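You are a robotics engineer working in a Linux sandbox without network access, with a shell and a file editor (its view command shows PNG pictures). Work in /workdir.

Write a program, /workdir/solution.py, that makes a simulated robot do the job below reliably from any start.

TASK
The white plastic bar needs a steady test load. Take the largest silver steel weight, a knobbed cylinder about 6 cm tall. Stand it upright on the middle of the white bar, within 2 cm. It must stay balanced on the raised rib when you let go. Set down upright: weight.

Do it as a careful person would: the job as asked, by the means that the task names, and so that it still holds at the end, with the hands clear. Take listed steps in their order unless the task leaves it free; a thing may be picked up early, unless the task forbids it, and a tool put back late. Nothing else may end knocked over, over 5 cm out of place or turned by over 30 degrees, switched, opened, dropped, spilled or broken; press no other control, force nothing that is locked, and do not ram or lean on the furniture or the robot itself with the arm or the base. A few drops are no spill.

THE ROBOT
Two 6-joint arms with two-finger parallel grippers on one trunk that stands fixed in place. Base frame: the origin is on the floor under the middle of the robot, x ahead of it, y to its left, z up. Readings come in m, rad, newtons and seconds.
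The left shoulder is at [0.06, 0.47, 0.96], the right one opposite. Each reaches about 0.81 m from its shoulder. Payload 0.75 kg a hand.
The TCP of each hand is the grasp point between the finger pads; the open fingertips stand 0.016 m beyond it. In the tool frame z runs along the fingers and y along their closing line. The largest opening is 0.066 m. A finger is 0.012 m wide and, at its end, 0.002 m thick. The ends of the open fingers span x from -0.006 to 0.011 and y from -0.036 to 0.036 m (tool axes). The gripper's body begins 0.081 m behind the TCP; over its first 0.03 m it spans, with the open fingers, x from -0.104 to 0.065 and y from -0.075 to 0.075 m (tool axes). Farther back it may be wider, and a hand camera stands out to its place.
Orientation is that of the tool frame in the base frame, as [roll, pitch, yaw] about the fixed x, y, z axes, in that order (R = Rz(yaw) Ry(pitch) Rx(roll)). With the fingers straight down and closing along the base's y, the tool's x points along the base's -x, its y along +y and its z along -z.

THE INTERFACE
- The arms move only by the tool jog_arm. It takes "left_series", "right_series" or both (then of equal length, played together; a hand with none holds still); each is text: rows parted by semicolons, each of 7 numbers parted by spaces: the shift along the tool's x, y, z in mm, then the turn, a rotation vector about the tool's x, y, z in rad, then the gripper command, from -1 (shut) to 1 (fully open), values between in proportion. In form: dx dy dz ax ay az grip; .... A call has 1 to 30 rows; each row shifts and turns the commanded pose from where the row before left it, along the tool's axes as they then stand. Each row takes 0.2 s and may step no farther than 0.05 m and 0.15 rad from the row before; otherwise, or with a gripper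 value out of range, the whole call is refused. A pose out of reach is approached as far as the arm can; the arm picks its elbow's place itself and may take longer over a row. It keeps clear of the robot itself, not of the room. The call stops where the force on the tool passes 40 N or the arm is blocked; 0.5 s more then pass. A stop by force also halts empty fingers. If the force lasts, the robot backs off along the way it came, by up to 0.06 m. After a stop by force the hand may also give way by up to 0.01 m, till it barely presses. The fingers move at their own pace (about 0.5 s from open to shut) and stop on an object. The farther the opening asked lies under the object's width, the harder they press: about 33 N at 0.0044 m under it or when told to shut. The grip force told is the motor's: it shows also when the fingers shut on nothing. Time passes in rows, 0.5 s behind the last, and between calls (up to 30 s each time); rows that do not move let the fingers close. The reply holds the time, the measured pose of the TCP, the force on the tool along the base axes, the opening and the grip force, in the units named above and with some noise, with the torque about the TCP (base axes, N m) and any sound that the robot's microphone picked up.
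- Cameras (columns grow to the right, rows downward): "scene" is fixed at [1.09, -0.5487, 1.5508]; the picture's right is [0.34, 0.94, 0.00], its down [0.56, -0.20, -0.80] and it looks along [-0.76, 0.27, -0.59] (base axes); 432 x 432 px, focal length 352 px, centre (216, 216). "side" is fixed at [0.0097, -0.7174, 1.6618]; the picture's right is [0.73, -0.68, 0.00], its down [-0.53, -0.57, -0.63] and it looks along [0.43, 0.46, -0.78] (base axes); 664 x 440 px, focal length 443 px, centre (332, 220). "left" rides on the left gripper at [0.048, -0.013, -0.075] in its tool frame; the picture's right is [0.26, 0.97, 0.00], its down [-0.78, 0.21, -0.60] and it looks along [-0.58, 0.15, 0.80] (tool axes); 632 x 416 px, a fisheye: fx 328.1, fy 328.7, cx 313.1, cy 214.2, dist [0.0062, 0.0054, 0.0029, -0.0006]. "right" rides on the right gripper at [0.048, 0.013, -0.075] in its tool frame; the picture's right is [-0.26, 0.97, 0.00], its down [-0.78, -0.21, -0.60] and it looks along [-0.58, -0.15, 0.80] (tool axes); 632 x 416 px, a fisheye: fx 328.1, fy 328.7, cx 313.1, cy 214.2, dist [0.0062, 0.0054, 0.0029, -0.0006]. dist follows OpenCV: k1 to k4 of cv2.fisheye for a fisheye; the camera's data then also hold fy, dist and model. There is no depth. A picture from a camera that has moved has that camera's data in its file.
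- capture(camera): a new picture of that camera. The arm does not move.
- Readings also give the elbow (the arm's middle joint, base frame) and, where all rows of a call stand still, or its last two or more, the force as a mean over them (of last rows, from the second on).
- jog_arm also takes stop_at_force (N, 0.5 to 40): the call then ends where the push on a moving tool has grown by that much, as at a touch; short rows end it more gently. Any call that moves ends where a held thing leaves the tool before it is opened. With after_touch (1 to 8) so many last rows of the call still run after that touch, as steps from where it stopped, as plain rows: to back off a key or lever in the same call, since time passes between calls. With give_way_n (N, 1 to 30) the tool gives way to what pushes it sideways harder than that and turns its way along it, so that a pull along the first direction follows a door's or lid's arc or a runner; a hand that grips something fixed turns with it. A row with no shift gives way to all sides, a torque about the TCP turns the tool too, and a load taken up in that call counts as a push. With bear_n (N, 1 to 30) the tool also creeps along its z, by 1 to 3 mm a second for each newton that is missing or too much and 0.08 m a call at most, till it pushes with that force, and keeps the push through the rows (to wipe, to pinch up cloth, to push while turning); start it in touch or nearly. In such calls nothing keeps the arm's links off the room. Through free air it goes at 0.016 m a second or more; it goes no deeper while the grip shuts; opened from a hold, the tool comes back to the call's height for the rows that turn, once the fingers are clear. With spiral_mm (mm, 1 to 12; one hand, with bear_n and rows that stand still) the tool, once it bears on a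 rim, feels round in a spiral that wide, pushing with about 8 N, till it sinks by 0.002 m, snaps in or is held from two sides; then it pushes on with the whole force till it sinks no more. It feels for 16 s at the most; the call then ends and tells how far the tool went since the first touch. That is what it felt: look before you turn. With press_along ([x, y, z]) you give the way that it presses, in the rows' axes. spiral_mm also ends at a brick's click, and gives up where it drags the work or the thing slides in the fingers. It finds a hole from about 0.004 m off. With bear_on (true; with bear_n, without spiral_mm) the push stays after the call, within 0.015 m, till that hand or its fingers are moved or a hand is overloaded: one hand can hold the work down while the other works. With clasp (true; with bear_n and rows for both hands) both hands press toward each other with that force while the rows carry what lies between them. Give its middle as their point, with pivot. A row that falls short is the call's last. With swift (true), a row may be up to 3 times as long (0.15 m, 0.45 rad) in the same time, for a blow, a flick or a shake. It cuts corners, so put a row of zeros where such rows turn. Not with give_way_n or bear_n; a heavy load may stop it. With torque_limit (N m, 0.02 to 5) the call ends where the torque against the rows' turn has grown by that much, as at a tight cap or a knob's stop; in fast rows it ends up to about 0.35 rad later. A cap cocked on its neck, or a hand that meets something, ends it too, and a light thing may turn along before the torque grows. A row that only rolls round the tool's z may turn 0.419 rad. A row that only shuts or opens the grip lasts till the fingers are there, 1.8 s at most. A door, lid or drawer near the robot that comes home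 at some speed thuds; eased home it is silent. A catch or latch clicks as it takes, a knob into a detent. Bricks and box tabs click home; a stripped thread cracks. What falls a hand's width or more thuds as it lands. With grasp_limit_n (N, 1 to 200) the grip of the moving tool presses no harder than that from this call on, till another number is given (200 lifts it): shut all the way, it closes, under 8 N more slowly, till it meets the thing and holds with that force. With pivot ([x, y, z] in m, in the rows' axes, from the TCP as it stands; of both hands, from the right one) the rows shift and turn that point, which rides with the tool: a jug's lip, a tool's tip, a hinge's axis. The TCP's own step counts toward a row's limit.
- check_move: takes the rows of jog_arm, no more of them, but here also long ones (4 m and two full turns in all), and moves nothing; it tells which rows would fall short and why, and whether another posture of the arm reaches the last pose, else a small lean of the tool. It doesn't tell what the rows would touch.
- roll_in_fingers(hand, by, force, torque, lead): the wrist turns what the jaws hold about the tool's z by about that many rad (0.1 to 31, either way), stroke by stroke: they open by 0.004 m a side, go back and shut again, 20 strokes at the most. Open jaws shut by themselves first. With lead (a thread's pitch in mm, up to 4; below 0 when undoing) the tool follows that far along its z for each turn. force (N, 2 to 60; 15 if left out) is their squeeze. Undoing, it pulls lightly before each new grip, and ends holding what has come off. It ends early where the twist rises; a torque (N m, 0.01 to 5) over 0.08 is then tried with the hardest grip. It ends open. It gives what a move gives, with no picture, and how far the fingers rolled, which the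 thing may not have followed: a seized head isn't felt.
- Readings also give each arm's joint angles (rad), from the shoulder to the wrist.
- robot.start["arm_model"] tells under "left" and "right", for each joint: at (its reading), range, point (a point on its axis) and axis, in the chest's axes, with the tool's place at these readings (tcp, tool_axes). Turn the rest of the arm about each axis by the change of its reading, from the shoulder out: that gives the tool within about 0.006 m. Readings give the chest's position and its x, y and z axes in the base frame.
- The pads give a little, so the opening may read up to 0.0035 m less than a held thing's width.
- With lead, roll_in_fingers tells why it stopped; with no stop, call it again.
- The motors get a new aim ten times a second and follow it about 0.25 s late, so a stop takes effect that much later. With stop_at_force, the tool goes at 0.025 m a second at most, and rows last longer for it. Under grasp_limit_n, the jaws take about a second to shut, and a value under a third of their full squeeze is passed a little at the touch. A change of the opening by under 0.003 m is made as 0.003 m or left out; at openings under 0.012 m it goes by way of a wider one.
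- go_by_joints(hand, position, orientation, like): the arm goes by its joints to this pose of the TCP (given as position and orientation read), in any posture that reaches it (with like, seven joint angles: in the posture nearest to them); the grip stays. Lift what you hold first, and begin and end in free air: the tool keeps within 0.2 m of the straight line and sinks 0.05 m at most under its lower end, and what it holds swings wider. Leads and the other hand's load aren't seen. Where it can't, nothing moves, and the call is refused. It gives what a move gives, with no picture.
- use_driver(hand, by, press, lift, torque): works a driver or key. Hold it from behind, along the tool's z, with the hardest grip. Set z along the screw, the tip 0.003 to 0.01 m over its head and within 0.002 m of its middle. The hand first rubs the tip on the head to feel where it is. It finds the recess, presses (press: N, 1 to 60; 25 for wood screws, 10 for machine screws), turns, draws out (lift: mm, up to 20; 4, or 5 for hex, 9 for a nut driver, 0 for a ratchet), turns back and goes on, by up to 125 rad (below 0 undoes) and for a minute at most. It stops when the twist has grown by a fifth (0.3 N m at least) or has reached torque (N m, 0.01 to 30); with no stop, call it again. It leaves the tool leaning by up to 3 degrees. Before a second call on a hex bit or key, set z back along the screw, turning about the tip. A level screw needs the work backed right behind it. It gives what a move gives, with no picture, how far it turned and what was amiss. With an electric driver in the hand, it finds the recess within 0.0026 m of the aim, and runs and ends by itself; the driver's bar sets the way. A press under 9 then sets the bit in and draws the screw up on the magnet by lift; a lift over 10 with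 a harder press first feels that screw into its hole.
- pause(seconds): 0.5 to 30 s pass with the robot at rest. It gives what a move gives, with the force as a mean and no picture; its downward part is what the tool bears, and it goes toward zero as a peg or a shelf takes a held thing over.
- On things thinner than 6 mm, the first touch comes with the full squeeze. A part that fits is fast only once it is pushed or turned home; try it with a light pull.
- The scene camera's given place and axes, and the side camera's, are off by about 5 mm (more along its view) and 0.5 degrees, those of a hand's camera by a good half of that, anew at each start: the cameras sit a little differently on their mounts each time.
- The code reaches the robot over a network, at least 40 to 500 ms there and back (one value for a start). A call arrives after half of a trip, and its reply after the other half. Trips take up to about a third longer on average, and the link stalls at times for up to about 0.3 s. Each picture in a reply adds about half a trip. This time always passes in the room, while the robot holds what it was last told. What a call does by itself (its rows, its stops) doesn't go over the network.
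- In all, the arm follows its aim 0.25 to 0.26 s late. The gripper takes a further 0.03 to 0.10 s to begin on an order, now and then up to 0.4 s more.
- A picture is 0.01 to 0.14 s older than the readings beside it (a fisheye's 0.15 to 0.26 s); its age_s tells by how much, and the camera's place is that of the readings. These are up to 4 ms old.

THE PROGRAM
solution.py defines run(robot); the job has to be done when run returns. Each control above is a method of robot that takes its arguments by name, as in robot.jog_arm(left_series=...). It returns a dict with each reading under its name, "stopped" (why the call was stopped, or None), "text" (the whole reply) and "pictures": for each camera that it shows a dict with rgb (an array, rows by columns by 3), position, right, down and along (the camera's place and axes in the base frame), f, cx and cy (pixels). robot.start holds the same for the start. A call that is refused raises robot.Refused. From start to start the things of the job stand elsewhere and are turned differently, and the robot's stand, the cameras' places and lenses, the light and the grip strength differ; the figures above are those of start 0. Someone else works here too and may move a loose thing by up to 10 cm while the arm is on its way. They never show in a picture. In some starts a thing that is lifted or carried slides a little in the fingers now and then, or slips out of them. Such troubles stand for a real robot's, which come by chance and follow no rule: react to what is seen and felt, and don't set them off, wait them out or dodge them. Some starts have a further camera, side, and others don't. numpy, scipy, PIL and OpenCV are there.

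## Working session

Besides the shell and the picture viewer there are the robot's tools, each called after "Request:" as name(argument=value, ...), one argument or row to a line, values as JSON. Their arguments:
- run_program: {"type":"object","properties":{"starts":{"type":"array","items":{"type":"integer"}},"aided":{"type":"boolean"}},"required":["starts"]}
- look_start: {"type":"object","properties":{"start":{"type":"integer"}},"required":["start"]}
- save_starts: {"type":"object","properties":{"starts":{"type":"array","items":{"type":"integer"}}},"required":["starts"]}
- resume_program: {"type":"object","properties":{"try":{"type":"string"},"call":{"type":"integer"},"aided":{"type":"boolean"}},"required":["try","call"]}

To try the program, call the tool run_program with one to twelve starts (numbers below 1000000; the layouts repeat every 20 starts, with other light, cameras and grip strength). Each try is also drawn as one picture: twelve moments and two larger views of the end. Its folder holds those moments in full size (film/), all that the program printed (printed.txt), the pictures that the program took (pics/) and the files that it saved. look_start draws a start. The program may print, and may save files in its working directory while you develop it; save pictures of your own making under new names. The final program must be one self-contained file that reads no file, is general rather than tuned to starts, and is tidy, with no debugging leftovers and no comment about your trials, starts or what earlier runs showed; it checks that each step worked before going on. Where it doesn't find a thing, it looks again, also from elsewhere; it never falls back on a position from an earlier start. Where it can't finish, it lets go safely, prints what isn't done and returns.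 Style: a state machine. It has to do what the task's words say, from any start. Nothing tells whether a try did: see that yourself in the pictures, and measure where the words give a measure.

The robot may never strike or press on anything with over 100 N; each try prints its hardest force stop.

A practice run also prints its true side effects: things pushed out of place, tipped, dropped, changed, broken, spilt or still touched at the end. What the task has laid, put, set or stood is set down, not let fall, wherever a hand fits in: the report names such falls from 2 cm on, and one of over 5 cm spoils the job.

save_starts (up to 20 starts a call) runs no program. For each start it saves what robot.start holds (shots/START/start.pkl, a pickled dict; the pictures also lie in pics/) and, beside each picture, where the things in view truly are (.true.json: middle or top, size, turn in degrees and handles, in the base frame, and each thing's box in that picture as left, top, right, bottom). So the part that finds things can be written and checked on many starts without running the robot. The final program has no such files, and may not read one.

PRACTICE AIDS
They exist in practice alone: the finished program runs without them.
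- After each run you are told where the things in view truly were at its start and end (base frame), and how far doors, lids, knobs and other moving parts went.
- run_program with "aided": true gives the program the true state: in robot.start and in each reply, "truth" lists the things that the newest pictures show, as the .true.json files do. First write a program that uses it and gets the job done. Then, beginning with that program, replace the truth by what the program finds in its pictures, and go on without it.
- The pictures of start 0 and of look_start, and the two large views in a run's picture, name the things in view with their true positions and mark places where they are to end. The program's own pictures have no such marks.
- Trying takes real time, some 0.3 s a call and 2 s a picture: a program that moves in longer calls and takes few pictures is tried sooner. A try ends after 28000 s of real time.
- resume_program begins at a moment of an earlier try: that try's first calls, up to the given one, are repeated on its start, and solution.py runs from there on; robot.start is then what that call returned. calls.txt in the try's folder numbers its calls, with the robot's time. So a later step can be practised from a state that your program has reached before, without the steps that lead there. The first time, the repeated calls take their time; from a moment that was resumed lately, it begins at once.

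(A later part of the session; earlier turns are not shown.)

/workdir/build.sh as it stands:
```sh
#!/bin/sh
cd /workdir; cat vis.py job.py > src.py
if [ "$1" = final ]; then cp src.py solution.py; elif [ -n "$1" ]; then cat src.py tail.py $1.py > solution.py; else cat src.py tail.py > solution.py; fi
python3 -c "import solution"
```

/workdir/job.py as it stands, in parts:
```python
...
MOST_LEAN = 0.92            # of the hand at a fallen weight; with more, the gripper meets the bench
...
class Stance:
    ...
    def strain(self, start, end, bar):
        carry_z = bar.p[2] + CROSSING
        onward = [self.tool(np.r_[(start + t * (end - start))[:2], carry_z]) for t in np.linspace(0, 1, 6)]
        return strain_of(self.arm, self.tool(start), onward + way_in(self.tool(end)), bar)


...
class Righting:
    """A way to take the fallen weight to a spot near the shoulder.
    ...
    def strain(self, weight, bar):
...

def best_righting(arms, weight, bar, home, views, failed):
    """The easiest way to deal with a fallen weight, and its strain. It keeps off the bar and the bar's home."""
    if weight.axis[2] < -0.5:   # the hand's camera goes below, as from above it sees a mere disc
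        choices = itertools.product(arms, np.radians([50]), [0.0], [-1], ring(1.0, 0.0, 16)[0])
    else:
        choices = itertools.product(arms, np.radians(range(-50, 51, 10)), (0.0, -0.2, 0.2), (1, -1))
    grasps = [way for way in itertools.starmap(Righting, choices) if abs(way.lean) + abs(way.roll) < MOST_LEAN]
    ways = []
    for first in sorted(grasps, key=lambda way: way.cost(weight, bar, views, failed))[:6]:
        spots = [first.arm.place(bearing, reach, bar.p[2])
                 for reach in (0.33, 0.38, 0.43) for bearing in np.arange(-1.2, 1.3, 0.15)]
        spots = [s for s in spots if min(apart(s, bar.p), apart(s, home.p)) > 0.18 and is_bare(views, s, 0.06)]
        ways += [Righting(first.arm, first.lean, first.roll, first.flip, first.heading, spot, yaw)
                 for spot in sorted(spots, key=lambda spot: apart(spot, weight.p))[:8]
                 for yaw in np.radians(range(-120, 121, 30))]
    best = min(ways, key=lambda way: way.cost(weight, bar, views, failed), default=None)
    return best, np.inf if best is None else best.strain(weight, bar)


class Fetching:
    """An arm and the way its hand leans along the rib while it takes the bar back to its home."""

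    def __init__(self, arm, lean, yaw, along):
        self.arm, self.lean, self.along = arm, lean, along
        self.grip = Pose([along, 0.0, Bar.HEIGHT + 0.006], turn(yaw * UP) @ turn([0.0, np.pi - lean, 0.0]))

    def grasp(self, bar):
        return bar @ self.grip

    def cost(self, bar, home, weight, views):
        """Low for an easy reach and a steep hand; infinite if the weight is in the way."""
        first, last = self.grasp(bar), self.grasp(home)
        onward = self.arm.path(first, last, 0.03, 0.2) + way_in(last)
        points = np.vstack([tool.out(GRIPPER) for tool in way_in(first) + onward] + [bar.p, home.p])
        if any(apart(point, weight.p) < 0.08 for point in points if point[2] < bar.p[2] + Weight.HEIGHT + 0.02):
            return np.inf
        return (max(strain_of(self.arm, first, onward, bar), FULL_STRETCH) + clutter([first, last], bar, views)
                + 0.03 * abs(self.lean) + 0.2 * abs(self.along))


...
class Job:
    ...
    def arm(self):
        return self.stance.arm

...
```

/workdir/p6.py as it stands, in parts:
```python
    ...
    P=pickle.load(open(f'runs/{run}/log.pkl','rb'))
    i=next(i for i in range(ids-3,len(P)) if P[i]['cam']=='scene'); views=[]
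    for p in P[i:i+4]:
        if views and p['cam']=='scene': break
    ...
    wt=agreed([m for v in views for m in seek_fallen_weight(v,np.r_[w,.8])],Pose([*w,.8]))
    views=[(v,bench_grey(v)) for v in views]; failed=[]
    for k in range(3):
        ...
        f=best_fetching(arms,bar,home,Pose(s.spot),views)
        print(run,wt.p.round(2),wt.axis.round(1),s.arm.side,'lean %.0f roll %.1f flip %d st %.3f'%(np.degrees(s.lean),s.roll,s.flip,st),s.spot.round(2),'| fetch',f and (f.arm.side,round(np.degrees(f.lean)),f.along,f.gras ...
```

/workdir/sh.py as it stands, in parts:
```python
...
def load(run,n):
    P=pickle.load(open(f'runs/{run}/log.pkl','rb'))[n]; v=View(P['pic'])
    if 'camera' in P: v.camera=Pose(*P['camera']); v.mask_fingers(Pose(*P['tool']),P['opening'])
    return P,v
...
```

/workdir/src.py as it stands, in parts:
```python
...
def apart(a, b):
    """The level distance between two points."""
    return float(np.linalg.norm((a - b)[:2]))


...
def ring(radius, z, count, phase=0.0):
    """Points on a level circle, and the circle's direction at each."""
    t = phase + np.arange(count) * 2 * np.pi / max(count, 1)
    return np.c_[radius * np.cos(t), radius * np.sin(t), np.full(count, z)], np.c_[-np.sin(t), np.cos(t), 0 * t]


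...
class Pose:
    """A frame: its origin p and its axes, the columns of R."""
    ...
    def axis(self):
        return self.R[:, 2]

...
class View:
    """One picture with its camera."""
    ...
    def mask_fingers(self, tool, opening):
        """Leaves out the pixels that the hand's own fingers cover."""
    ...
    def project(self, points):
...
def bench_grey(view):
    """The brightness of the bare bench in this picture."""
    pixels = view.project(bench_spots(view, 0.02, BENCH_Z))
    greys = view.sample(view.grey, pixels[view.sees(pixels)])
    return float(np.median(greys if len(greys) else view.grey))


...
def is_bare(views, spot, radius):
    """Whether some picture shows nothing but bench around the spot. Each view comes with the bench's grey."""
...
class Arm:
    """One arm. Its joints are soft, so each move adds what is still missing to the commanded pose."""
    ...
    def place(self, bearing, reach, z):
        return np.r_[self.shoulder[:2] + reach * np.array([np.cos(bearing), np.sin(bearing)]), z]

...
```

```bash
cd /workdir && export OMP_NUM_THREADS=1; python3 - <<'E'
s=open('p6.py').read()
s=s.replace("    i=next(i for i in range(ids-3,len(P)) if P[i]['cam']=='scene'); views=[]\n","    i=next(i for i in range(ids-3,len(P)-1) if P[i]['cam']=='scene' and P[i+1]['cam']!='scene'); views=[]\n")
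s=s.replace("    views=[(v,bench_grey(v)) for v in views]; failed=[]","    print(run,i,len(views),wt)\n    if wt is None: continue\n    views=[(v,bench_grey(v)) for v in views]; failed=[]")
open('p6.py','w').write(s)
E
python3 p6.py
```

```text
026_start2 82 4 <src.Pose object at 0x7f56a75067b0>
026_start2 [0.42 0.07 0.82] [-0.9 -0.4 -0. ] right lean 50 roll 0.0 flip -1 st 0.519 [ 0.34 -0.21  0.8 ] | fetch ('left', -20, -0.03, [0.0, -0.3, -0.9], 'st 0.543 0.492 cost 0.589')Traceback (most recent call last):
  File "/workdir/p6.py", line 19, in <module>
    s,st=best_righting(arms,wt,bar,home,views,failed); failed.append(s.grasp(wt))
                                                                     ^^^^^^^
AttributeError: 'NoneType' object has no attribute 'grasp'
```

```bash
cd /workdir && export OMP_NUM_THREADS=1; cat > p7.py <<'E'
from src import *
import pickle,time
class R: pass
T=[]
for run,n,ids,b,yaw,w,h in (('026_start2',2,80,[.52,.086],-88,[.387,.054],[.45,.08]),('026_start7',7,65,[.556,.146],-59,[.507,.058],[.5,.13]),('031_start10',10,42,[.388,.078],-116,[.457,.037],[.45,.08]),('031_start11',11,50,[.646,.149],-18,[.487,.153],[.55,.13]),('031_start12',12,37,[.558,.099],-56,[.48,.072],[.5,.08]),('031_start13',13,31,[.576,.136],-74,[.416,.168],[.5,.13])):
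    r=R(); r.start=pickle.load(open(f'shots/{n}/start.pkl','rb')); arms=[Arm(r,'left'),Arm(r,'right')]
    P=pickle.load(open(f'runs/{run}/log.pkl','rb'))
    i=next(i for i in range(ids-3,len(P)-1) if P[i]['cam']=='scene' and P[i+1]['cam']!='scene'); views=[]
    for p in P[i:i+4]:
        if views and p['cam']=='scene': break
        v=View(p['pic'])
        if 'camera' in p: v.camera=Pose(*p['camera']); v.mask_fingers(Pose(*p['tool']),p['opening'])
        views.append(v)
    V=[(v,bench_grey(v)) for v in views]
    v=views[0]; im=np.clip(v.rgb*1.4,0,255).astype(np.uint8).copy()
    for a in arms:
        for reach in (0.33,0.38,0.43):
            for bearing in np.arange(-1.2,1.3,.15):
                s=a.place(bearing,reach,.8); x,y=v.project(s)
                far=min(np.linalg.norm(s[:2]-b),np.linalg.norm(s[:2]-h))>.18
                cv2.circle(im,(int(x),int(y)),2,((0,255,0) if far else (255,255,0)) if is_bare(V,s,.06) else (255,0,0),-1)
    T.append(cv2.resize(im,(432,432)))
cv2.imwrite('v/p7.png',np.vstack([np.hstack(T[:3]),np.hstack(T[3:])])[...,::-1])
E
python3 p7.py
```

```text
(no output)
```

View /workdir/v/p7.png

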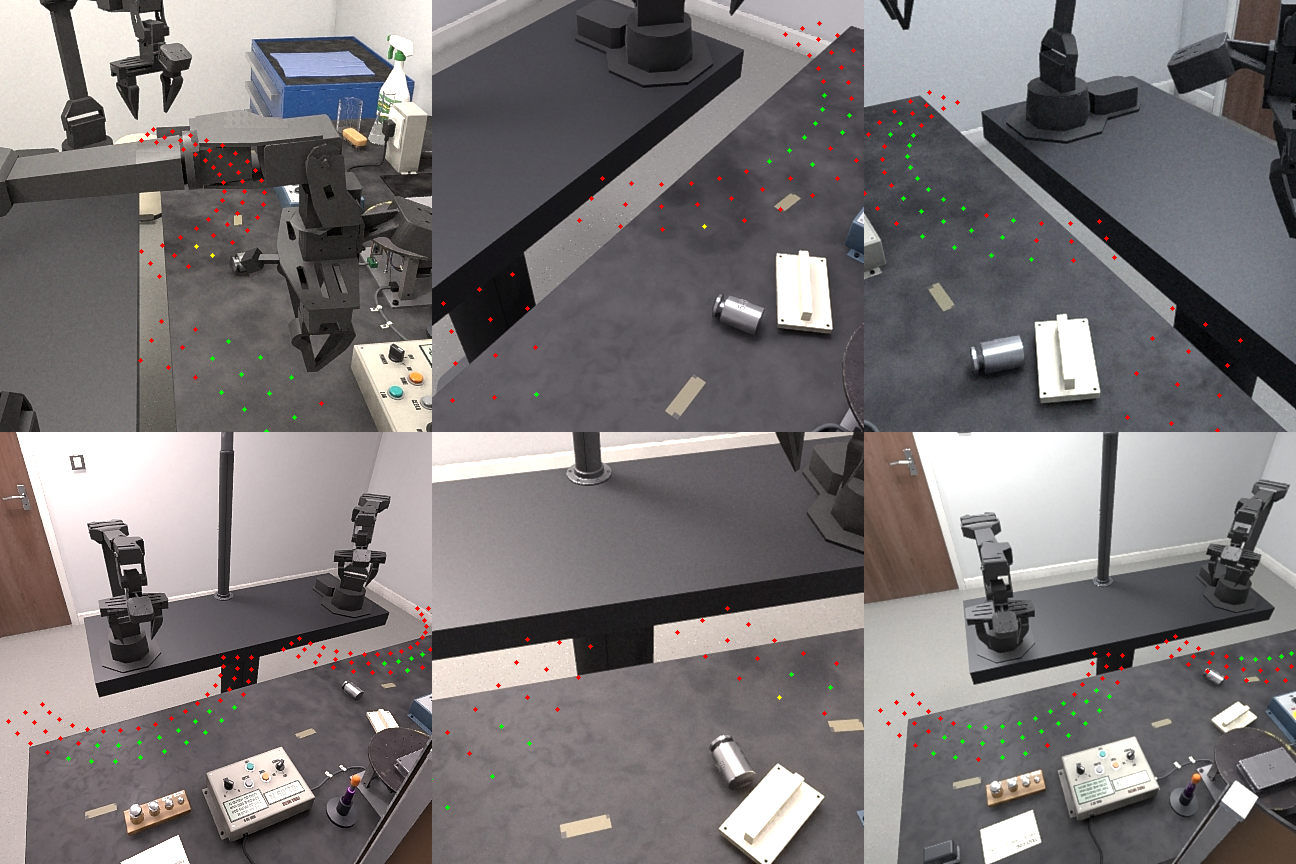

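```bash
cd /workdir && export OMP_NUM_THREADS=1; python3 - <<'E'
s=open('job.py').read()
a=s.index("def best_righting("); b=s.index("class Fetching")
s=s[:a]+'''def free_spots(arm, things, views):
    """Bare spots near the shoulder, well away from these things."""
    spots = [arm.place(bearing, reach, things[0].p[2])
             for reach in (0.33, 0.38, 0.43) for bearing in np.arange(-1.2, 1.3, 0.15)]
    return [spot for spot in spots if all(apart(spot, t.p) > 0.18 for t in things) and is_bare(views, spot, 0.06)]


def best_righting(arms, weight, bar, home, views, failed):
    """The easiest way to deal with a fallen weight, and its strain. It keeps off the bar and the bar's home."""
    def cost(way):
        return way.cost(weight, bar, views, failed)

    if weight.axis[2] < -0.5:   # the hand's camera goes below, as from above it sees a mere disc
        choices = itertools.product(arms, np.radians([50]), [0.0], [-1], ring(1.0, 0.0, 16)[0])
    else:
        choices = itertools.product(arms, np.radians(range(-50, 51, 10)), (0.0, -0.2, 0.2), (1, -1))
    grasps = [way for way in itertools.starmap(Righting, choices)
              if abs(way.lean) + abs(way.roll) < MOST_LEAN and cost(way) < np.inf]
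    spots = {arm: sorted(free_spots(arm, [bar, home], views), key=lambda spot: apart(spot, weight.p)) for arm in arms}
    ways = []
    for first in sorted(grasps, key=cost):
        options = [Righting(first.arm, first.lean, first.roll, first.flip, first.heading, spot, yaw)
                   for spot in spots[first.arm][:8] for yaw in np.radians(range(-120, 121, 30))]
        ways += [way for way in sorted(options, key=cost)[:1] if cost(way) < np.inf]
        if len(ways) == 6:
            break
    best = min(ways, key=cost, default=None)
    return best, np.inf if best is None else best.strain(weight, bar)


'''+s[b:]
open('job.py','w').write(s)
s=open('p6.py').read()
s=s.replace("        s,st=best_righting","        t0=time.time(); s,st=best_righting").replace("print(run,wt.p.round(2)","print('%.1fs'%(time.time()-t0),wt.p.round(2)")
open('p6.py','w').write(s)
E
./build.sh; python3 p6.py
```

```text
026_start2 82 4 <src.Pose object at 0x7f36d030bc50>
1.9s [0.42 0.07 0.82] [-0.9 -0.4 -0. ] right lean 50 roll 0.0 flip -1 st 0.519 [ 0.34 -0.21  0.8 ] | fetch ('left', -20, -0.03, [0.0, -0.3, -0.9], 'st 0.543 0.492 cost 0.589')
3.1s [0.42 0.07 0.82] [-0.9 -0.4 -0. ] right lean 40 roll -0.2 flip 1 st 0.514 [ 0.3  -0.17  0.8 ] | fetch ('left', -20, -0.03, [0.0, -0.3, -0.9], 'st 0.543 0.492 cost 0.589')
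2.6s [0.42 0.07 0.82] [-0.9 -0.4 -0. ] right lean 50 roll 0.0 flip -1 st 0.519 [ 0.34 -0.21  0.8 ] | fetch ('left', -20, -0.03, [0.0, -0.3, -0.9], 'st 0.543 0.492 cost 0.589')
026_start7 65 4 None
031_start10 43 4 <src.Pose object at 0x7f36cfab05f0>
1.2s [0.44 0.04 0.82] [ 0.9 -0.4  0. ] left lean -50 roll 0.0 flip 1 st 0.471 [0.36 0.33 0.8 ] | fetch ('left', -10, 0.0, [-0.1, -0.2, -1.0], 'st 0.504 0.534 cost 0.562')
1.1s [0.44 0.04 0.82] [ 0.9 -0.4  0. ] left lean -40 roll 0.0 flip -1 st 0.490 [0.39 0.42 0.8 ] | fetch ('left', -10, 0.0, [-0.1, -0.2, -1.0], 'st 0.504 0.534 cost 0.562')
0.8s [0.44 0.04 0.82] [ 0.9 -0.4  0. ] left lean -30 roll -0.2 flip 1 st 0.498 [0.36 0.33 0.8 ] | fetch ('left', -10, 0.0, [-0.1, -0.2, -1.0], 'st 0.504 0.534 cost 0.562')
031_start11 52 4 <src.Pose object at 0x7f36d3d3d010>
1.4s [0.48 0.11 0.82] [-1. -0.  0.] left lean 40 roll 0.0 flip 1 st 0.465 [0.42 0.36 0.8 ] | fetch ('left', 30, -0.03, [0.5, -0.2, -0.9], 'st 0.544 0.536 cost 0.612')
1.2s [0.48 0.11 0.82] [-1. -0.  0.] left lean 50 roll 0.0 flip -1 st 0.448 [0.42 0.36 0.8 ] | fetch ('left', 30, -0.03, [0.5, -0.2, -0.9], 'st 0.544 0.536 cost 0.612')
1.0s [0.48 0.11 0.82] [-1. -0.  0.] left lean 20 roll 0.2 flip -1 st 0.470 [0.42 0.36 0.8 ] | fetch ('left', 30, -0.03, [0.5, -0.2, -0.9], 'st 0.544 0.536 cost 0.612')
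031_start12 39 4 <src.Pose object at 0x7f36d863df10>
1.1s [0.51 0.07 0.82] [-1. -0.  0.] left lean 50 roll 0.0 flip -1 st 0.486 [0.34 0.21 0.8 ] | fetch ('left', 30, -0.03, [0.3, -0.4, -0.9], 'st 0.503 0.514 cost 0.577')
1.1s [0.51 0.07 0.82] [-1. -0.  0.] left lean 40 roll 0.2 flip 1 st 0.473 [0.34 0.21 0.8 ] | fetch ('left', 30, -0.03, [0.3, -0.4, -0.9], 'st 0.503 0.514 cost 0.577')
1.3s [0.51 0.07 0.82] [-1. -0.  0.] left lean 50 roll 0.0 flip -1 st 0.486 [0.34 0.21 0.8 ] | fetch ('left', 30, -0.03, [0.3, -0.4, -0.9], 'st 0.503 0.514 cost 0.577')
031_start13 33 4 <src.Pose object at 0x7f36d8c44770>
1.9s [0.44 0.19 0.82] [-0.9 -0.4  0. ] left lean 40 roll 0.0 flip 1 st 0.433 [0.36 0.33 0.8 ] | fetch ('left', 30, -0.03, [0.1, -0.5, -0.9], 'st 0.527 0.491 cost 0.594')
1.5s [0.44 0.19 0.82] [-0.9 -0.4  0. ] left lean 50 roll 0.0 flip -1 st 0.420 [0.36 0.33 0.8 ] | fetch ('left', 30, -0.03, [0.1, -0.5, -0.9], 'st 0.527 0.491 cost 0.594')
1.0s [0.44 0.19 0.82] [-0.9 -0.4  0. ] left lean 0 roll 0.0 flip 1 st 0.477 [0.36 0.33 0.8 ] | fetch ('left', 30, -0.03, [0.1, -0.5, -0.9], 'st 0.527 0.491 cost 0.594')
```

```bash
cd /workdir && export OMP_NUM_THREADS=1; ./build.sh drop
```

```text
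(no output)
```

Request:
run_program(
  starts=[2,7,10,11,12,13],
  aided=true,
)

```text
start 2: the program ran to its end; ended at 696 s after 345 calls; force stops 0; side effects: none; picture: runs/033_start2/film.png
truly, at the start (base frame, m): 500 g test weight middle [0.43, -0.12, 0.831], turned -90.0 degrees; white bar middle [0.45, 0.08, 0.818], turned -90.0 degrees; plus jog button middle [0.542, 0.273, 0.856], slid to -0.0 (shut 0.0, open 0.004); stop knob middle [0.593, 0.249, 0.879], slid to 0.0 (shut 0.0, open 0.008); minus jog button middle [0.542, 0.313, 0.856], slid to -0.0 (shut 0.0, open 0.004); sweep button middle [0.542, 0.357, 0.856], slid to -0.0 (shut 0.0, open 0.004); angle dial middle [0.631, 0.307, 0.861], turned to 120.0 degrees (shut -120.0, open 120.0); turntable middle [0.704, 0.0, 0.909], turned to 90.0 degrees (shut 0.0, open 90.0); home button middle [0.542, 0.397, 0.856], slid to -0.0 (shut 0.0, open 0.004); speed dial middle [0.589, 0.373, 0.861], turned to 40.0 degrees (shut -40.0, open 40.0); force plate middle [0.722, 0.0, 0.937], slid to -0.0 (shut 0.0, open 0.0); meter switch middle [0.563, -0.267, 0.857], turned to 60.0 degrees (shut 0.0, open 60.0); log button middle [0.537, -0.335, 0.852], slid to -0.0 (shut 0.0, open 0.004); tare button middle [0.575, -0.313, 0.852], slid to -0.0 (shut 0.0, open 0.004); drive switch middle [0.589, 0.433, 0.861], turned to 60.0 degrees (shut 0.0, open 60.0)
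truly, at the end (base frame, m): 500 g test weight middle [0.443, 0.078, 0.868], turned -122.0 degrees; white bar middle [0.445, 0.08, 0.818], turned -93.0 degrees; unit dial middle [0.563, -0.403, 0.857], turned to -40.0 degrees (shut -40.0, open 40.0); log button middle [0.537, -0.335, 0.852], slid to -0.0 (shut 0.0, open 0.004); 20 g test weight middle [0.54, -0.513, 0.819], turned -90.0 degrees; 50 g test weight middle [0.54, -0.541, 0.822], turned -90.0 degrees; 100 g test weight middle [0.54, -0.575, 0.826], turned -90.0 degrees; clear button middle [0.575, -0.357, 0.852], slid to -0.0 (shut 0.0, open 0.004); 200 g test weight middle [0.54, -0.615, 0.831], turned -90.0 degrees; weight block middle [0.54, -0.569, 0.808], turned -90.0 degrees; tare button middle [0.575, -0.313, 0.852], slid to -0.0 (shut 0.0, open 0.004); meter switch middle [0.563, -0.267, 0.857], turned to 60.0 degrees (shut 0.0, open 60.0); stop knob middle [0.593, 0.249, 0.879], slid to 0.0 (shut 0.0, open 0.008); test log card middle [0.645, -0.6, 0.8], turned -86.0 degrees
truly, parts that move: plus jog button slides from 0 (shut) to 4 (open) mm: -0 at the start, -0 to -0 on the way, -0 at the end; stop knob slides from 0 (shut) to 8 (open) mm: 0 at the start, 0 to 0 on the way, 0 at the end; minus jog button slides from 0 (shut) to 4 (open) mm: -0 at the start, -0 to -0 on the way, -0 at the end; sweep button slides from 0 (shut) to 4 (open) mm: -0 at the start, -0 to -0 on the way, -0 at the end; angle dial turns from -120 (shut) to 120 (open) degrees: 120 at the start, 120 to 120 on the way, 120 at the end; turntable turns from 0 (shut) to 90 (open) degrees: 90 at the start, 90 to 90 on the way, 90 at the end; home button slides from 0 (shut) to 4 (open) mm: -0 at the start, -0 to -0 on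 the way, -0 at the end; speed dial turns from -40 (shut) to 40 (open) degrees: 40 at the start, 40 to 40 on the way, 40 at the end
drop at 0.03
Hindered while trying to carry the weight: dropped on purpose
No way to move the weight is found from here.
Hindered while trying to turn the fallen weight: stopped in row 12 (left hand): the held thing left the tool; the commanded pose is now the measured one
The weight stands on the middle of the rib.
survey plan(r30/0 relay) approach recover survey plan(r35/0 relay) approach grasp carry recover put_back set_aside plan(r35/0 relay) approach grasp carry set_aside plan(l35/0) approach grasp carry recover survey plan(l lean20) approach grasp turn_up set_aside plan survey plan(l lean40) approach grasp turn_up recover survey plan(l lean40) approach grasp turn_up set_aside plan fetch_bar(left lean 30 along 0.03) recover survey plan(l35/-12) approach grasp carry align lower release check

start 7: the program ran to its end; ended at 436 s after 233 calls; force stops 0; side effects: none; picture: runs/033_start7/film.png
truly, at the start (base frame, m): 500 g test weight middle [0.48, -0.07, 0.831], turned -90.0 degrees; white bar middle [0.5, 0.13, 0.818], turned -90.0 degrees; meter switch middle [0.613, -0.217, 0.857], turned to 60.0 degrees (shut 0.0, open 60.0); log button middle [0.587, -0.285, 0.852], slid to -0.0 (shut 0.0, open 0.004); tare button middle [0.625, -0.263, 0.852], slid to -0.0 (shut 0.0, open 0.004); plus jog button middle [0.592, 0.323, 0.856], slid to -0.0 (shut 0.0, open 0.004); clear button middle [0.625, -0.307, 0.852], slid to -0.0 (shut 0.0, open 0.004); minus jog button middle [0.592, 0.363, 0.856], slid to -0.0 (shut 0.0, open 0.004); stop knob middle [0.643, 0.299, 0.879], slid to 0.0 (shut 0.0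, open 0.008); unit dial middle [0.613, -0.353, 0.857], turned to -40.0 degrees (shut -40.0, open 40.0); rubber tip middle [0.745, -0.125, 0.937], turned -90.0 degrees
truly, at the end (base frame, m): 500 g test weight middle [0.501, 0.131, 0.868], turned -22.0 degrees; white bar middle [0.502, 0.129, 0.818], turned -92.0 degrees; plus jog button middle [0.592, 0.323, 0.856], slid to -0.0 (shut 0.0, open 0.004); 50 g test weight middle [0.59, -0.491, 0.822], turned -90.0 degrees; 100 g test weight middle [0.59, -0.525, 0.826], turned -90.0 degrees; 20 g test weight middle [0.59, -0.463, 0.819], turned -90.0 degrees; 200 g test weight middle [0.59, -0.565, 0.831], turned -90.0 degrees; unit dial middle [0.613, -0.353, 0.857], turned to -40.0 degrees (shut -40.0, open 40.0); weight block middle [0.59, -0.519, 0.808], turned -90.0 degrees; log button middle [0.587, -0.285, 0.852], slid to -0.0 (shut 0.0, open 0.004); stop knob middle [0.643, 0.299, 0.879], slid to 0.0 (shut 0.0, open 0.008); clear button middle [0.625, -0.307, 0.852], slid to -0.0 (shut 0.0, open 0.004); angle dial middle [0.681, 0.357, 0.861], turned to 120.0 degrees (shut -120.0, open 120.0); tare button middle [0.625, -0.263, 0.852], slid to -0.0 (shut 0.0, open 0.004); meter switch middle [0.613, -0.217, 0.857], turned to 60.0 degrees (shut 0.0, open 60.0)
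truly, parts that move: meter switch turns from 0 (shut) to 60 (open) degrees: 60 at the start, 60 to 60 on the way, 60 at the end; log button slides from 0 (shut) to 4 (open) mm: -0 at the start, -0 to -0 on the way, -0 at the end; tare button slides from 0 (shut) to 4 (open) mm: -0 at the start, -0 to -0 on the way, -0 at the end; plus jog button slides from 0 (shut) to 4 (open) mm: -0 at the start, -0 to -0 on the way, -0 at the end; clear button slides from 0 (shut) to 4 (open) mm: -0 at the start, -0 to -0 on the way, -0 at the end; minus jog button slides from 0 (shut) to 4 (open) mm: -0 at the start, -0 to -0 on the way, -0 at the end; stop knob slides from 0 (shut) to 8 (open) mm: 0 at the start, 0 to 0 on the way, 0 at the end; unit dial turns from -40 (shut) to 40 (open) degrees: -40 at the start, -40 to -40 on the way, -40 at the end
drop at 0.04
Hindered while trying to carry the weight: dropped on purpose
The weight stands on the middle of the rib.
survey plan(r50/-12 relay) approach recover survey plan(r50/-12 relay) approach grasp carry set_aside plan(l50/-12) approach grasp carry recover survey plan(l lean40) approach grasp turn_up set_aside plan fetch_bar(left lean -20 along 0.00) recover survey plan(l40/-12) approach grasp carry align lower release check

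start 10: the program ran to its end; ended at 421 s after 254 calls; force stops 0; side effects: none; picture: runs/033_start10/film.png
truly, at the start (base frame, m): 500 g test weight middle [0.43, -0.12, 0.831], turned -90.0 degrees; white bar middle [0.45, 0.08, 0.818], turned -90.0 degrees; plus jog button middle [0.542, 0.273, 0.856], slid to -0.0 (shut 0.0, open 0.004); minus jog button middle [0.542, 0.313, 0.856], slid to -0.0 (shut 0.0, open 0.004); stop knob middle [0.593, 0.249, 0.879], slid to 0.0 (shut 0.0, open 0.008); sweep button middle [0.542, 0.357, 0.856], slid to -0.0 (shut 0.0, open 0.004); angle dial middle [0.631, 0.307, 0.861], turned to 120.0 degrees (shut -120.0, open 120.0); speed dial middle [0.589, 0.373, 0.861], turned to 40.0 degrees (shut -40.0, open 40.0); meter switch middle [0.563, -0.267, 0.857], turned to 60.0 degrees (shut 0.0, open 60.0); turntable middle [0.704, 0.0, 0.909], turned to 90.0 degrees (shut 0.0, open 90.0); log button middle [0.537, -0.335, 0.852], slid to -0.0 (shut 0.0, open 0.004); force plate middle [0.722, 0.0, 0.937], slid to -0.0 (shut 0.0, open 0.0); tare button middle [0.575, -0.313, 0.852], slid to -0.0 (shut 0.0, open 0.004)
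truly, at the end (base frame, m): 500 g test weight middle [0.449, 0.074, 0.868], turned 78.0 degrees; white bar middle [0.449, 0.074, 0.818], turned -90.0 degrees; sweep button middle [0.542, 0.357, 0.856], slid to -0.0 (shut 0.0, open 0.004); unit dial middle [0.563, -0.403, 0.857], turned to -40.0 degrees (shut -40.0, open 40.0); minus jog button middle [0.542, 0.313, 0.856], slid to -0.0 (shut 0.0, open 0.004); 20 g test weight middle [0.54, -0.513, 0.819], turned -90.0 degrees; 50 g test weight middle [0.54, -0.541, 0.822], turned -90.0 degrees; 100 g test weight middle [0.54, -0.575, 0.826], turned -90.0 degrees; 200 g test weight middle [0.54, -0.615, 0.831], turned -90.0 degrees; weight block middle [0.54, -0.569, 0.808], turned -90.0 degrees; plus jog button middle [0.542, 0.273, 0.856], slid to -0.0 (shut 0.0, open 0.004); meter switch middle [0.563, -0.267, 0.857], turned to 60.0 degrees (shut 0.0, open 60.0); stop knob middle [0.593, 0.249, 0.879], slid to 0.0 (shut 0.0, open 0.008); test log card middle [0.645, -0.6, 0.8], turned -86.0 degrees
truly, parts that move: plus jog button slides from 0 (shut) to 4 (open) mm: -0 at the start, -0 to -0 on the way, -0 at the end; minus jog button slides from 0 (shut) to 4 (open) mm: -0 at the start, -0 to -0 on the way, -0 at the end; stop knob slides from 0 (shut) to 8 (open) mm: 0 at the start, 0 to 0 on the way, 0 at the end; sweep button slides from 0 (shut) to 4 (open) mm: -0 at the start, -0 to -0 on the way, -0 at the end; angle dial turns from -120 (shut) to 120 (open) degrees: 120 at the start, 120 to 120 on the way, 120 at the end; speed dial turns from -40 (shut) to 40 (open) degrees: 40 at the start, 40 to 40 on the way, 40 at the end; meter switch turns from 0 (shut) to 60 (open) degrees: 60 at the start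, 60 to 60 on the way, 60 at the end; turntable turns from 0 (shut) to 90 (open) degrees: 90 at the start, 90 to 90 on the way, 90 at the end
drop at 0.01
Hindered while trying to carry the weight: dropped on purpose
The weight stands on the middle of the rib.
survey plan(r35/0 relay) approach recover survey plan(r50/-12 relay) approach grasp carry set_aside plan(l35/0) approach grasp carry recover survey plan(l lean50) approach grasp turn_up set_aside plan(l lean50) approach grasp turn_up set_aside plan(l40/-12) approach grasp carry align lower release check

start 11: the program ran to its end; ended at 837 s after 320 calls; force stops 0; side effects: weight tipped; picture: runs/033_start11/film.png
truly, at the start (base frame, m): 500 g test weight middle [0.53, -0.07, 0.831], turned -90.0 degrees; white bar middle [0.55, 0.13, 0.818], turned -90.0 degrees; 200 g test weight middle [0.64, -0.565, 0.831], turned -90.0 degrees; 100 g test weight middle [0.64, -0.525, 0.826], turned -90.0 degrees; plus jog button middle [0.642, 0.323, 0.856], slid to -0.0 (shut 0.0, open 0.004); weight block middle [0.64, -0.519, 0.808], turned -90.0 degrees; 50 g test weight middle [0.64, -0.491, 0.822], turned -90.0 degrees
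truly, at the end (base frame, m): 500 g test weight middle [0.375, 0.391, 0.819], turned -98.0 degrees; white bar middle [0.587, 0.142, 0.818], turned -74.0 degrees; go button middle [0.642, 0.487, 0.856], slid to -0.0 (shut 0.0, open 0.004); home button middle [0.642, 0.447, 0.856], slid to -0.0 (shut 0.0, open 0.004); sweep button middle [0.642, 0.407, 0.856], slid to -0.0 (shut 0.0, open 0.004); minus jog button middle [0.642, 0.363, 0.856], slid to -0.0 (shut 0.0, open 0.004); plus jog button middle [0.642, 0.323, 0.856], slid to -0.0 (shut 0.0, open 0.004); drive switch middle [0.689, 0.483, 0.861], turned to 60.0 degrees (shut 0.0, open 60.0); speed dial middle [0.689, 0.423, 0.861], turned to 40.0 degrees (shut -40.0, open 40.0); 50 g test weight middle [0.64, -0.491, 0.822], turned -90.0 degrees; 100 g test weight middle [0.64, -0.525, 0.826], turned -90.0 degrees; 20 g test weight middle [0.64, -0.463, 0.819], turned -90.0 degrees; 200 g test weight middle [0.64, -0.565, 0.831], turned -90.0 degrees; unit dial middle [0.663, -0.353, 0.857], turned to -40.0 degrees (shut -40.0, open 40.0); weight block middle [0.64, -0.519, 0.808], turned -90.0 degrees; stop knob middle [0.693, 0.299, 0.879], slid to 0.0 (shut 0.0, open 0.008)
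truly, parts that move: plus jog button slides from 0 (shut) to 4 (open) mm: -0 at the start, -0 to -0 on the way, -0 at the end; go button slides from 0 (shut) to 4 (open) mm: -0 at the start, -0 to -0 on the way, -0 at the end; home button slides from 0 (shut) to 4 (open) mm: -0 at the start, -0 to -0 on the way, -0 at the end; sweep button slides from 0 (shut) to 4 (open) mm: -0 at the start, -0 to -0 on the way, -0 at the end; minus jog button slides from 0 (shut) to 4 (open) mm: -0 at the start, -0 to -0 on the way, -0 at the end; drive switch turns from 0 (shut) to 60 (open) degrees: 60 at the start, 60 to 60 on the way, 60 at the end; speed dial turns from -40 (shut) to 40 (open) degrees: 40 at the start, 40 to 40 on the way, 40 at the end; stop knob slides from 0 (shut) to 8 (open) mm: 0 at the start, 0 to 0 on the way, 0 at the end
drop at 0.02
Hindered while trying to carry the weight: dropped on purpose
No way to move the weight is found from here.
No way to move the weight is found from here.
No way to move the weight is found from here.
No way to move the weight is found from here.
Hindered while trying to bring the fingers round the weight: a pose is out of reach
Tried too often to choose an arm.
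Not done: the weight is not on the rib.
The bar was last seen away from where it first lay.
survey plan(r50/-12 relay) approach grasp carry set_aside plan(l50/12) approach grasp carry recover survey plan(l lean50) approach recover survey plan(l lean40) approach recover survey plan(l lean30) approach grasp turn_up set_aside plan survey plan(l lean40) approach recover survey plan(l lean40) approach recover survey plan survey plan(l lean10) approach recover survey plan(l lean40) approach recover survey plan survey plan(l lean50) approach recover survey plan survey plan(l lean10) approach recover survey plan(l lean40) approach recover survey

start 12: the program ran to its end; ended at 410 s after 201 calls; force stops 0; side effects: none; picture: runs/033_start12/film.png
truly, at the start (base frame, m): 500 g test weight middle [0.48, -0.12, 0.831], turned -90.0 degrees; white bar middle [0.5, 0.08, 0.818], turned -90.0 degrees; plus jog button middle [0.592, 0.273, 0.856], slid to -0.0 (shut 0.0, open 0.004); minus jog button middle [0.592, 0.313, 0.856], slid to -0.0 (shut 0.0, open 0.004); stop knob middle [0.643, 0.249, 0.879], slid to 0.0 (shut 0.0, open 0.008); meter switch middle [0.613, -0.267, 0.857], turned to 60.0 degrees (shut 0.0, open 60.0); log button middle [0.587, -0.335, 0.852], slid to -0.0 (shut 0.0, open 0.004); tare button middle [0.625, -0.313, 0.852], slid to -0.0 (shut 0.0, open 0.004); home button middle [0.592, 0.397, 0.856], slid to -0.0 (shut 0.0, open 0.004); clear button middle [0.625, -0.357, 0.852], slid to -0.0 (shut 0.0, open 0.004); angle dial middle [0.681, 0.307, 0.861], turned to 120.0 degrees (shut -120.0, open 120.0); unit dial middle [0.613, -0.403, 0.857], turned to -40.0 degrees (shut -40.0, open 40.0); go button middle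 [0.592, 0.437, 0.856], slid to -0.0 (shut 0.0, open 0.004); rubber tip middle [0.745, -0.175, 0.937], turned -90.0 degrees; turntable middle [0.754, 0.0, 0.909], turned to 90.0 degrees (shut 0.0, open 90.0)
truly, at the end (base frame, m): 500 g test weight middle [0.498, 0.075, 0.868], turned 24.0 degrees; white bar middle [0.498, 0.074, 0.818], turned -89.0 degrees; unit dial middle [0.613, -0.403, 0.857], turned to -40.0 degrees (shut -40.0, open 40.0); log button middle [0.587, -0.335, 0.852], slid to -0.0 (shut 0.0, open 0.004); 20 g test weight middle [0.59, -0.513, 0.819], turned -90.0 degrees; 50 g test weight middle [0.59, -0.541, 0.822], turned -90.0 degrees; 100 g test weight middle [0.59, -0.575, 0.826], turned -90.0 degrees; clear button middle [0.625, -0.357, 0.852], slid to -0.0 (shut 0.0, open 0.004); 200 g test weight middle [0.59, -0.615, 0.831], turned -90.0 degrees; weight block middle [0.59, -0.569, 0.808], turned -90.0 degrees; tare button middle [0.625, -0.313, 0.852], slid to -0.0 (shut 0.0, open 0.004); meter switch middle [0.613, -0.267, 0.857], turned to 60.0 degrees (shut 0.0, open 60.0); stop knob middle [0.643, 0.249, 0.879], slid to 0.0 (shut 0.0, open 0.008)
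truly, parts that move: plus jog button slides from 0 (shut) to 4 (open) mm: -0 at the start, -0 to -0 on the way, -0 at the end; minus jog button slides from 0 (shut) to 4 (open) mm: -0 at the start, -0 to -0 on the way, -0 at the end; stop knob slides from 0 (shut) to 8 (open) mm: 0 at the start, 0 to 0 on the way, 0 at the end; meter switch turns from 0 (shut) to 60 (open) degrees: 60 at the start, 60 to 60 on the way, 60 at the end; log button slides from 0 (shut) to 4 (open) mm: -0 at the start, -0 to -0 on the way, -0 at the end; tare button slides from 0 (shut) to 4 (open) mm: -0 at the start, -0 to -0 on the way, -0 at the end; home button slides from 0 (shut) to 4 (open) mm: -0 at the start, -0 to -0 on the way, -0 at the end; clear button slides from 0 (shut) to 4 (open) mm: -0 at the start, -0 to -0 on the way, -0 at the end
drop at 0.03
Hindered while trying to carry the weight: dropped on purpose
The weight stands on the middle of the rib.
survey plan(r45/-12 relay) approach grasp carry set_aside plan(l50/12) approach grasp carry recover survey plan(l lean40) approach grasp turn_up set_aside plan fetch_bar(left lean 30 along 0.03) recover survey plan(l45/-12) approach grasp carry align lower release check

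start 13: the program ran to its end; ended at 583 s after 325 calls; force stops 0; side effects: none; picture: runs/033_start13/film.png
truly, at the start (base frame, m): 500 g test weight middle [0.48, -0.07, 0.831], turned -90.0 degrees; white bar middle [0.5, 0.13, 0.818], turned -90.0 degrees; plus jog button middle [0.592, 0.323, 0.856], slid to -0.0 (shut 0.0, open 0.004); minus jog button middle [0.592, 0.363, 0.856], slid to -0.0 (shut 0.0, open 0.004); stop knob middle [0.643, 0.299, 0.879], slid to 0.0 (shut 0.0, open 0.008); sweep button middle [0.592, 0.407, 0.856], slid to -0.0 (shut 0.0, open 0.004); 200 g test weight middle [0.59, -0.565, 0.831], turned -90.0 degrees; home button middle [0.592, 0.447, 0.856], slid to -0.0 (shut 0.0, open 0.004); angle dial middle [0.681, 0.357, 0.861], turned to 120.0 degrees (shut -120.0, open 120.0); 100 g test weight middle [0.59, -0.525, 0.826], turned -90.0 degrees; speed dial middle [0.639, 0.423, 0.861], turned to 40.0 degrees (shut -40.0, open 40.0); weight block middle [0.59, -0.519, 0.808], turned -90.0 degrees; go button middle [0.592, 0.487, 0.856], slid to -0.0 (shut 0.0, open 0.004); 50 g test weight middle [0.59, -0.491, 0.822], turned -90.0 degrees; turntable middle [0.754, 0.05, 0.909], turned to 90.0 degrees (shut 0.0, open 90.0); 20 g test weight middle [0.59, -0.463, 0.819], turned -90.0 degrees
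truly, at the end (base frame, m): 500 g test weight middle [0.506, 0.139, 0.868], turned 113.0 degrees; white bar middle [0.507, 0.137, 0.818], turned -91.0 degrees; go button middle [0.592, 0.487, 0.856], slid to -0.0 (shut 0.0, open 0.004); home button middle [0.592, 0.447, 0.856], slid to -0.0 (shut 0.0, open 0.004); sweep button middle [0.592, 0.407, 0.856], slid to -0.0 (shut 0.0, open 0.004); minus jog button middle [0.592, 0.363, 0.856], slid to -0.0 (shut 0.0, open 0.004); plus jog button middle [0.592, 0.323, 0.856], slid to -0.0 (shut 0.0, open 0.004); drive switch middle [0.639, 0.483, 0.861], turned to 60.0 degrees (shut 0.0, open 60.0); speed dial middle [0.639, 0.423, 0.861], turned to 40.0 degrees (shut -40.0, open 40.0); 50 g test weight middle [0.59, -0.491, 0.822], turned -90.0 degrees; 100 g test weight middle [0.59, -0.525, 0.826], turned -90.0 degrees; 20 g test weight middle [0.59, -0.463, 0.819], turned -90.0 degrees; 200 g test weight middle [0.59, -0.565, 0.831], turned -90.0 degrees; unit dial middle [0.613, -0.353, 0.857], turned to -40.0 degrees (shut -40.0, open 40.0); weight block middle [0.59, -0.519, 0.808], turned -90.0 degrees; log button middle [0.587, -0.285, 0.852], slid to -0.0 (shut 0.0, open 0.004)
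truly, parts that move: plus jog button slides from 0 (shut) to 4 (open) mm: -0 at the start, -0 to -0 on the way, -0 at the end; minus jog button slides from 0 (shut) to 4 (open) mm: -0 at the start, -0 to -0 on the way, -0 at the end; stop knob slides from 0 (shut) to 8 (open) mm: 0 at the start, 0 to 0 on the way, 0 at the end; sweep button slides from 0 (shut) to 4 (open) mm: -0 at the start, -0 to -0 on the way, -0 at the end; home button slides from 0 (shut) to 4 (open) mm: -0 at the start, -0 to -0 on the way, -0 at the end; angle dial turns from -120 (shut) to 120 (open) degrees: 120 at the start, 120 to 120 on the way, 120 at the end; speed dial turns from -40 (shut) to 40 (open) degrees: 40 at the start, 40 to 40 on the way, 40 at the end; go button slides from 0 (shut) to 4 (open) mm: -0 at the start, -0 to -0 on the way, -0 at the end
drop at 0.02
Hindered while trying to carry the weight: dropped on purpose
Hindered while trying to carry the weight: stopped in row 5 (left hand): the held thing left the tool; the commanded pose is now the measured one
The weight stands on the middle of the rib.
survey plan(r50/-12 relay) approach grasp carry set_aside plan(l50/-12) approach grasp carry recover survey plan(l lean50) approach grasp recover survey plan(l lean50) approach grasp recover survey plan(l lean40) approach grasp turn_up set_aside plan fetch_bar(left lean -20 along 0.03) recover survey plan(l35/-12) approach recover survey plan(l40/-12) approach grasp carry recover survey plan(l30/0) approach grasp carry align lower release check
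```

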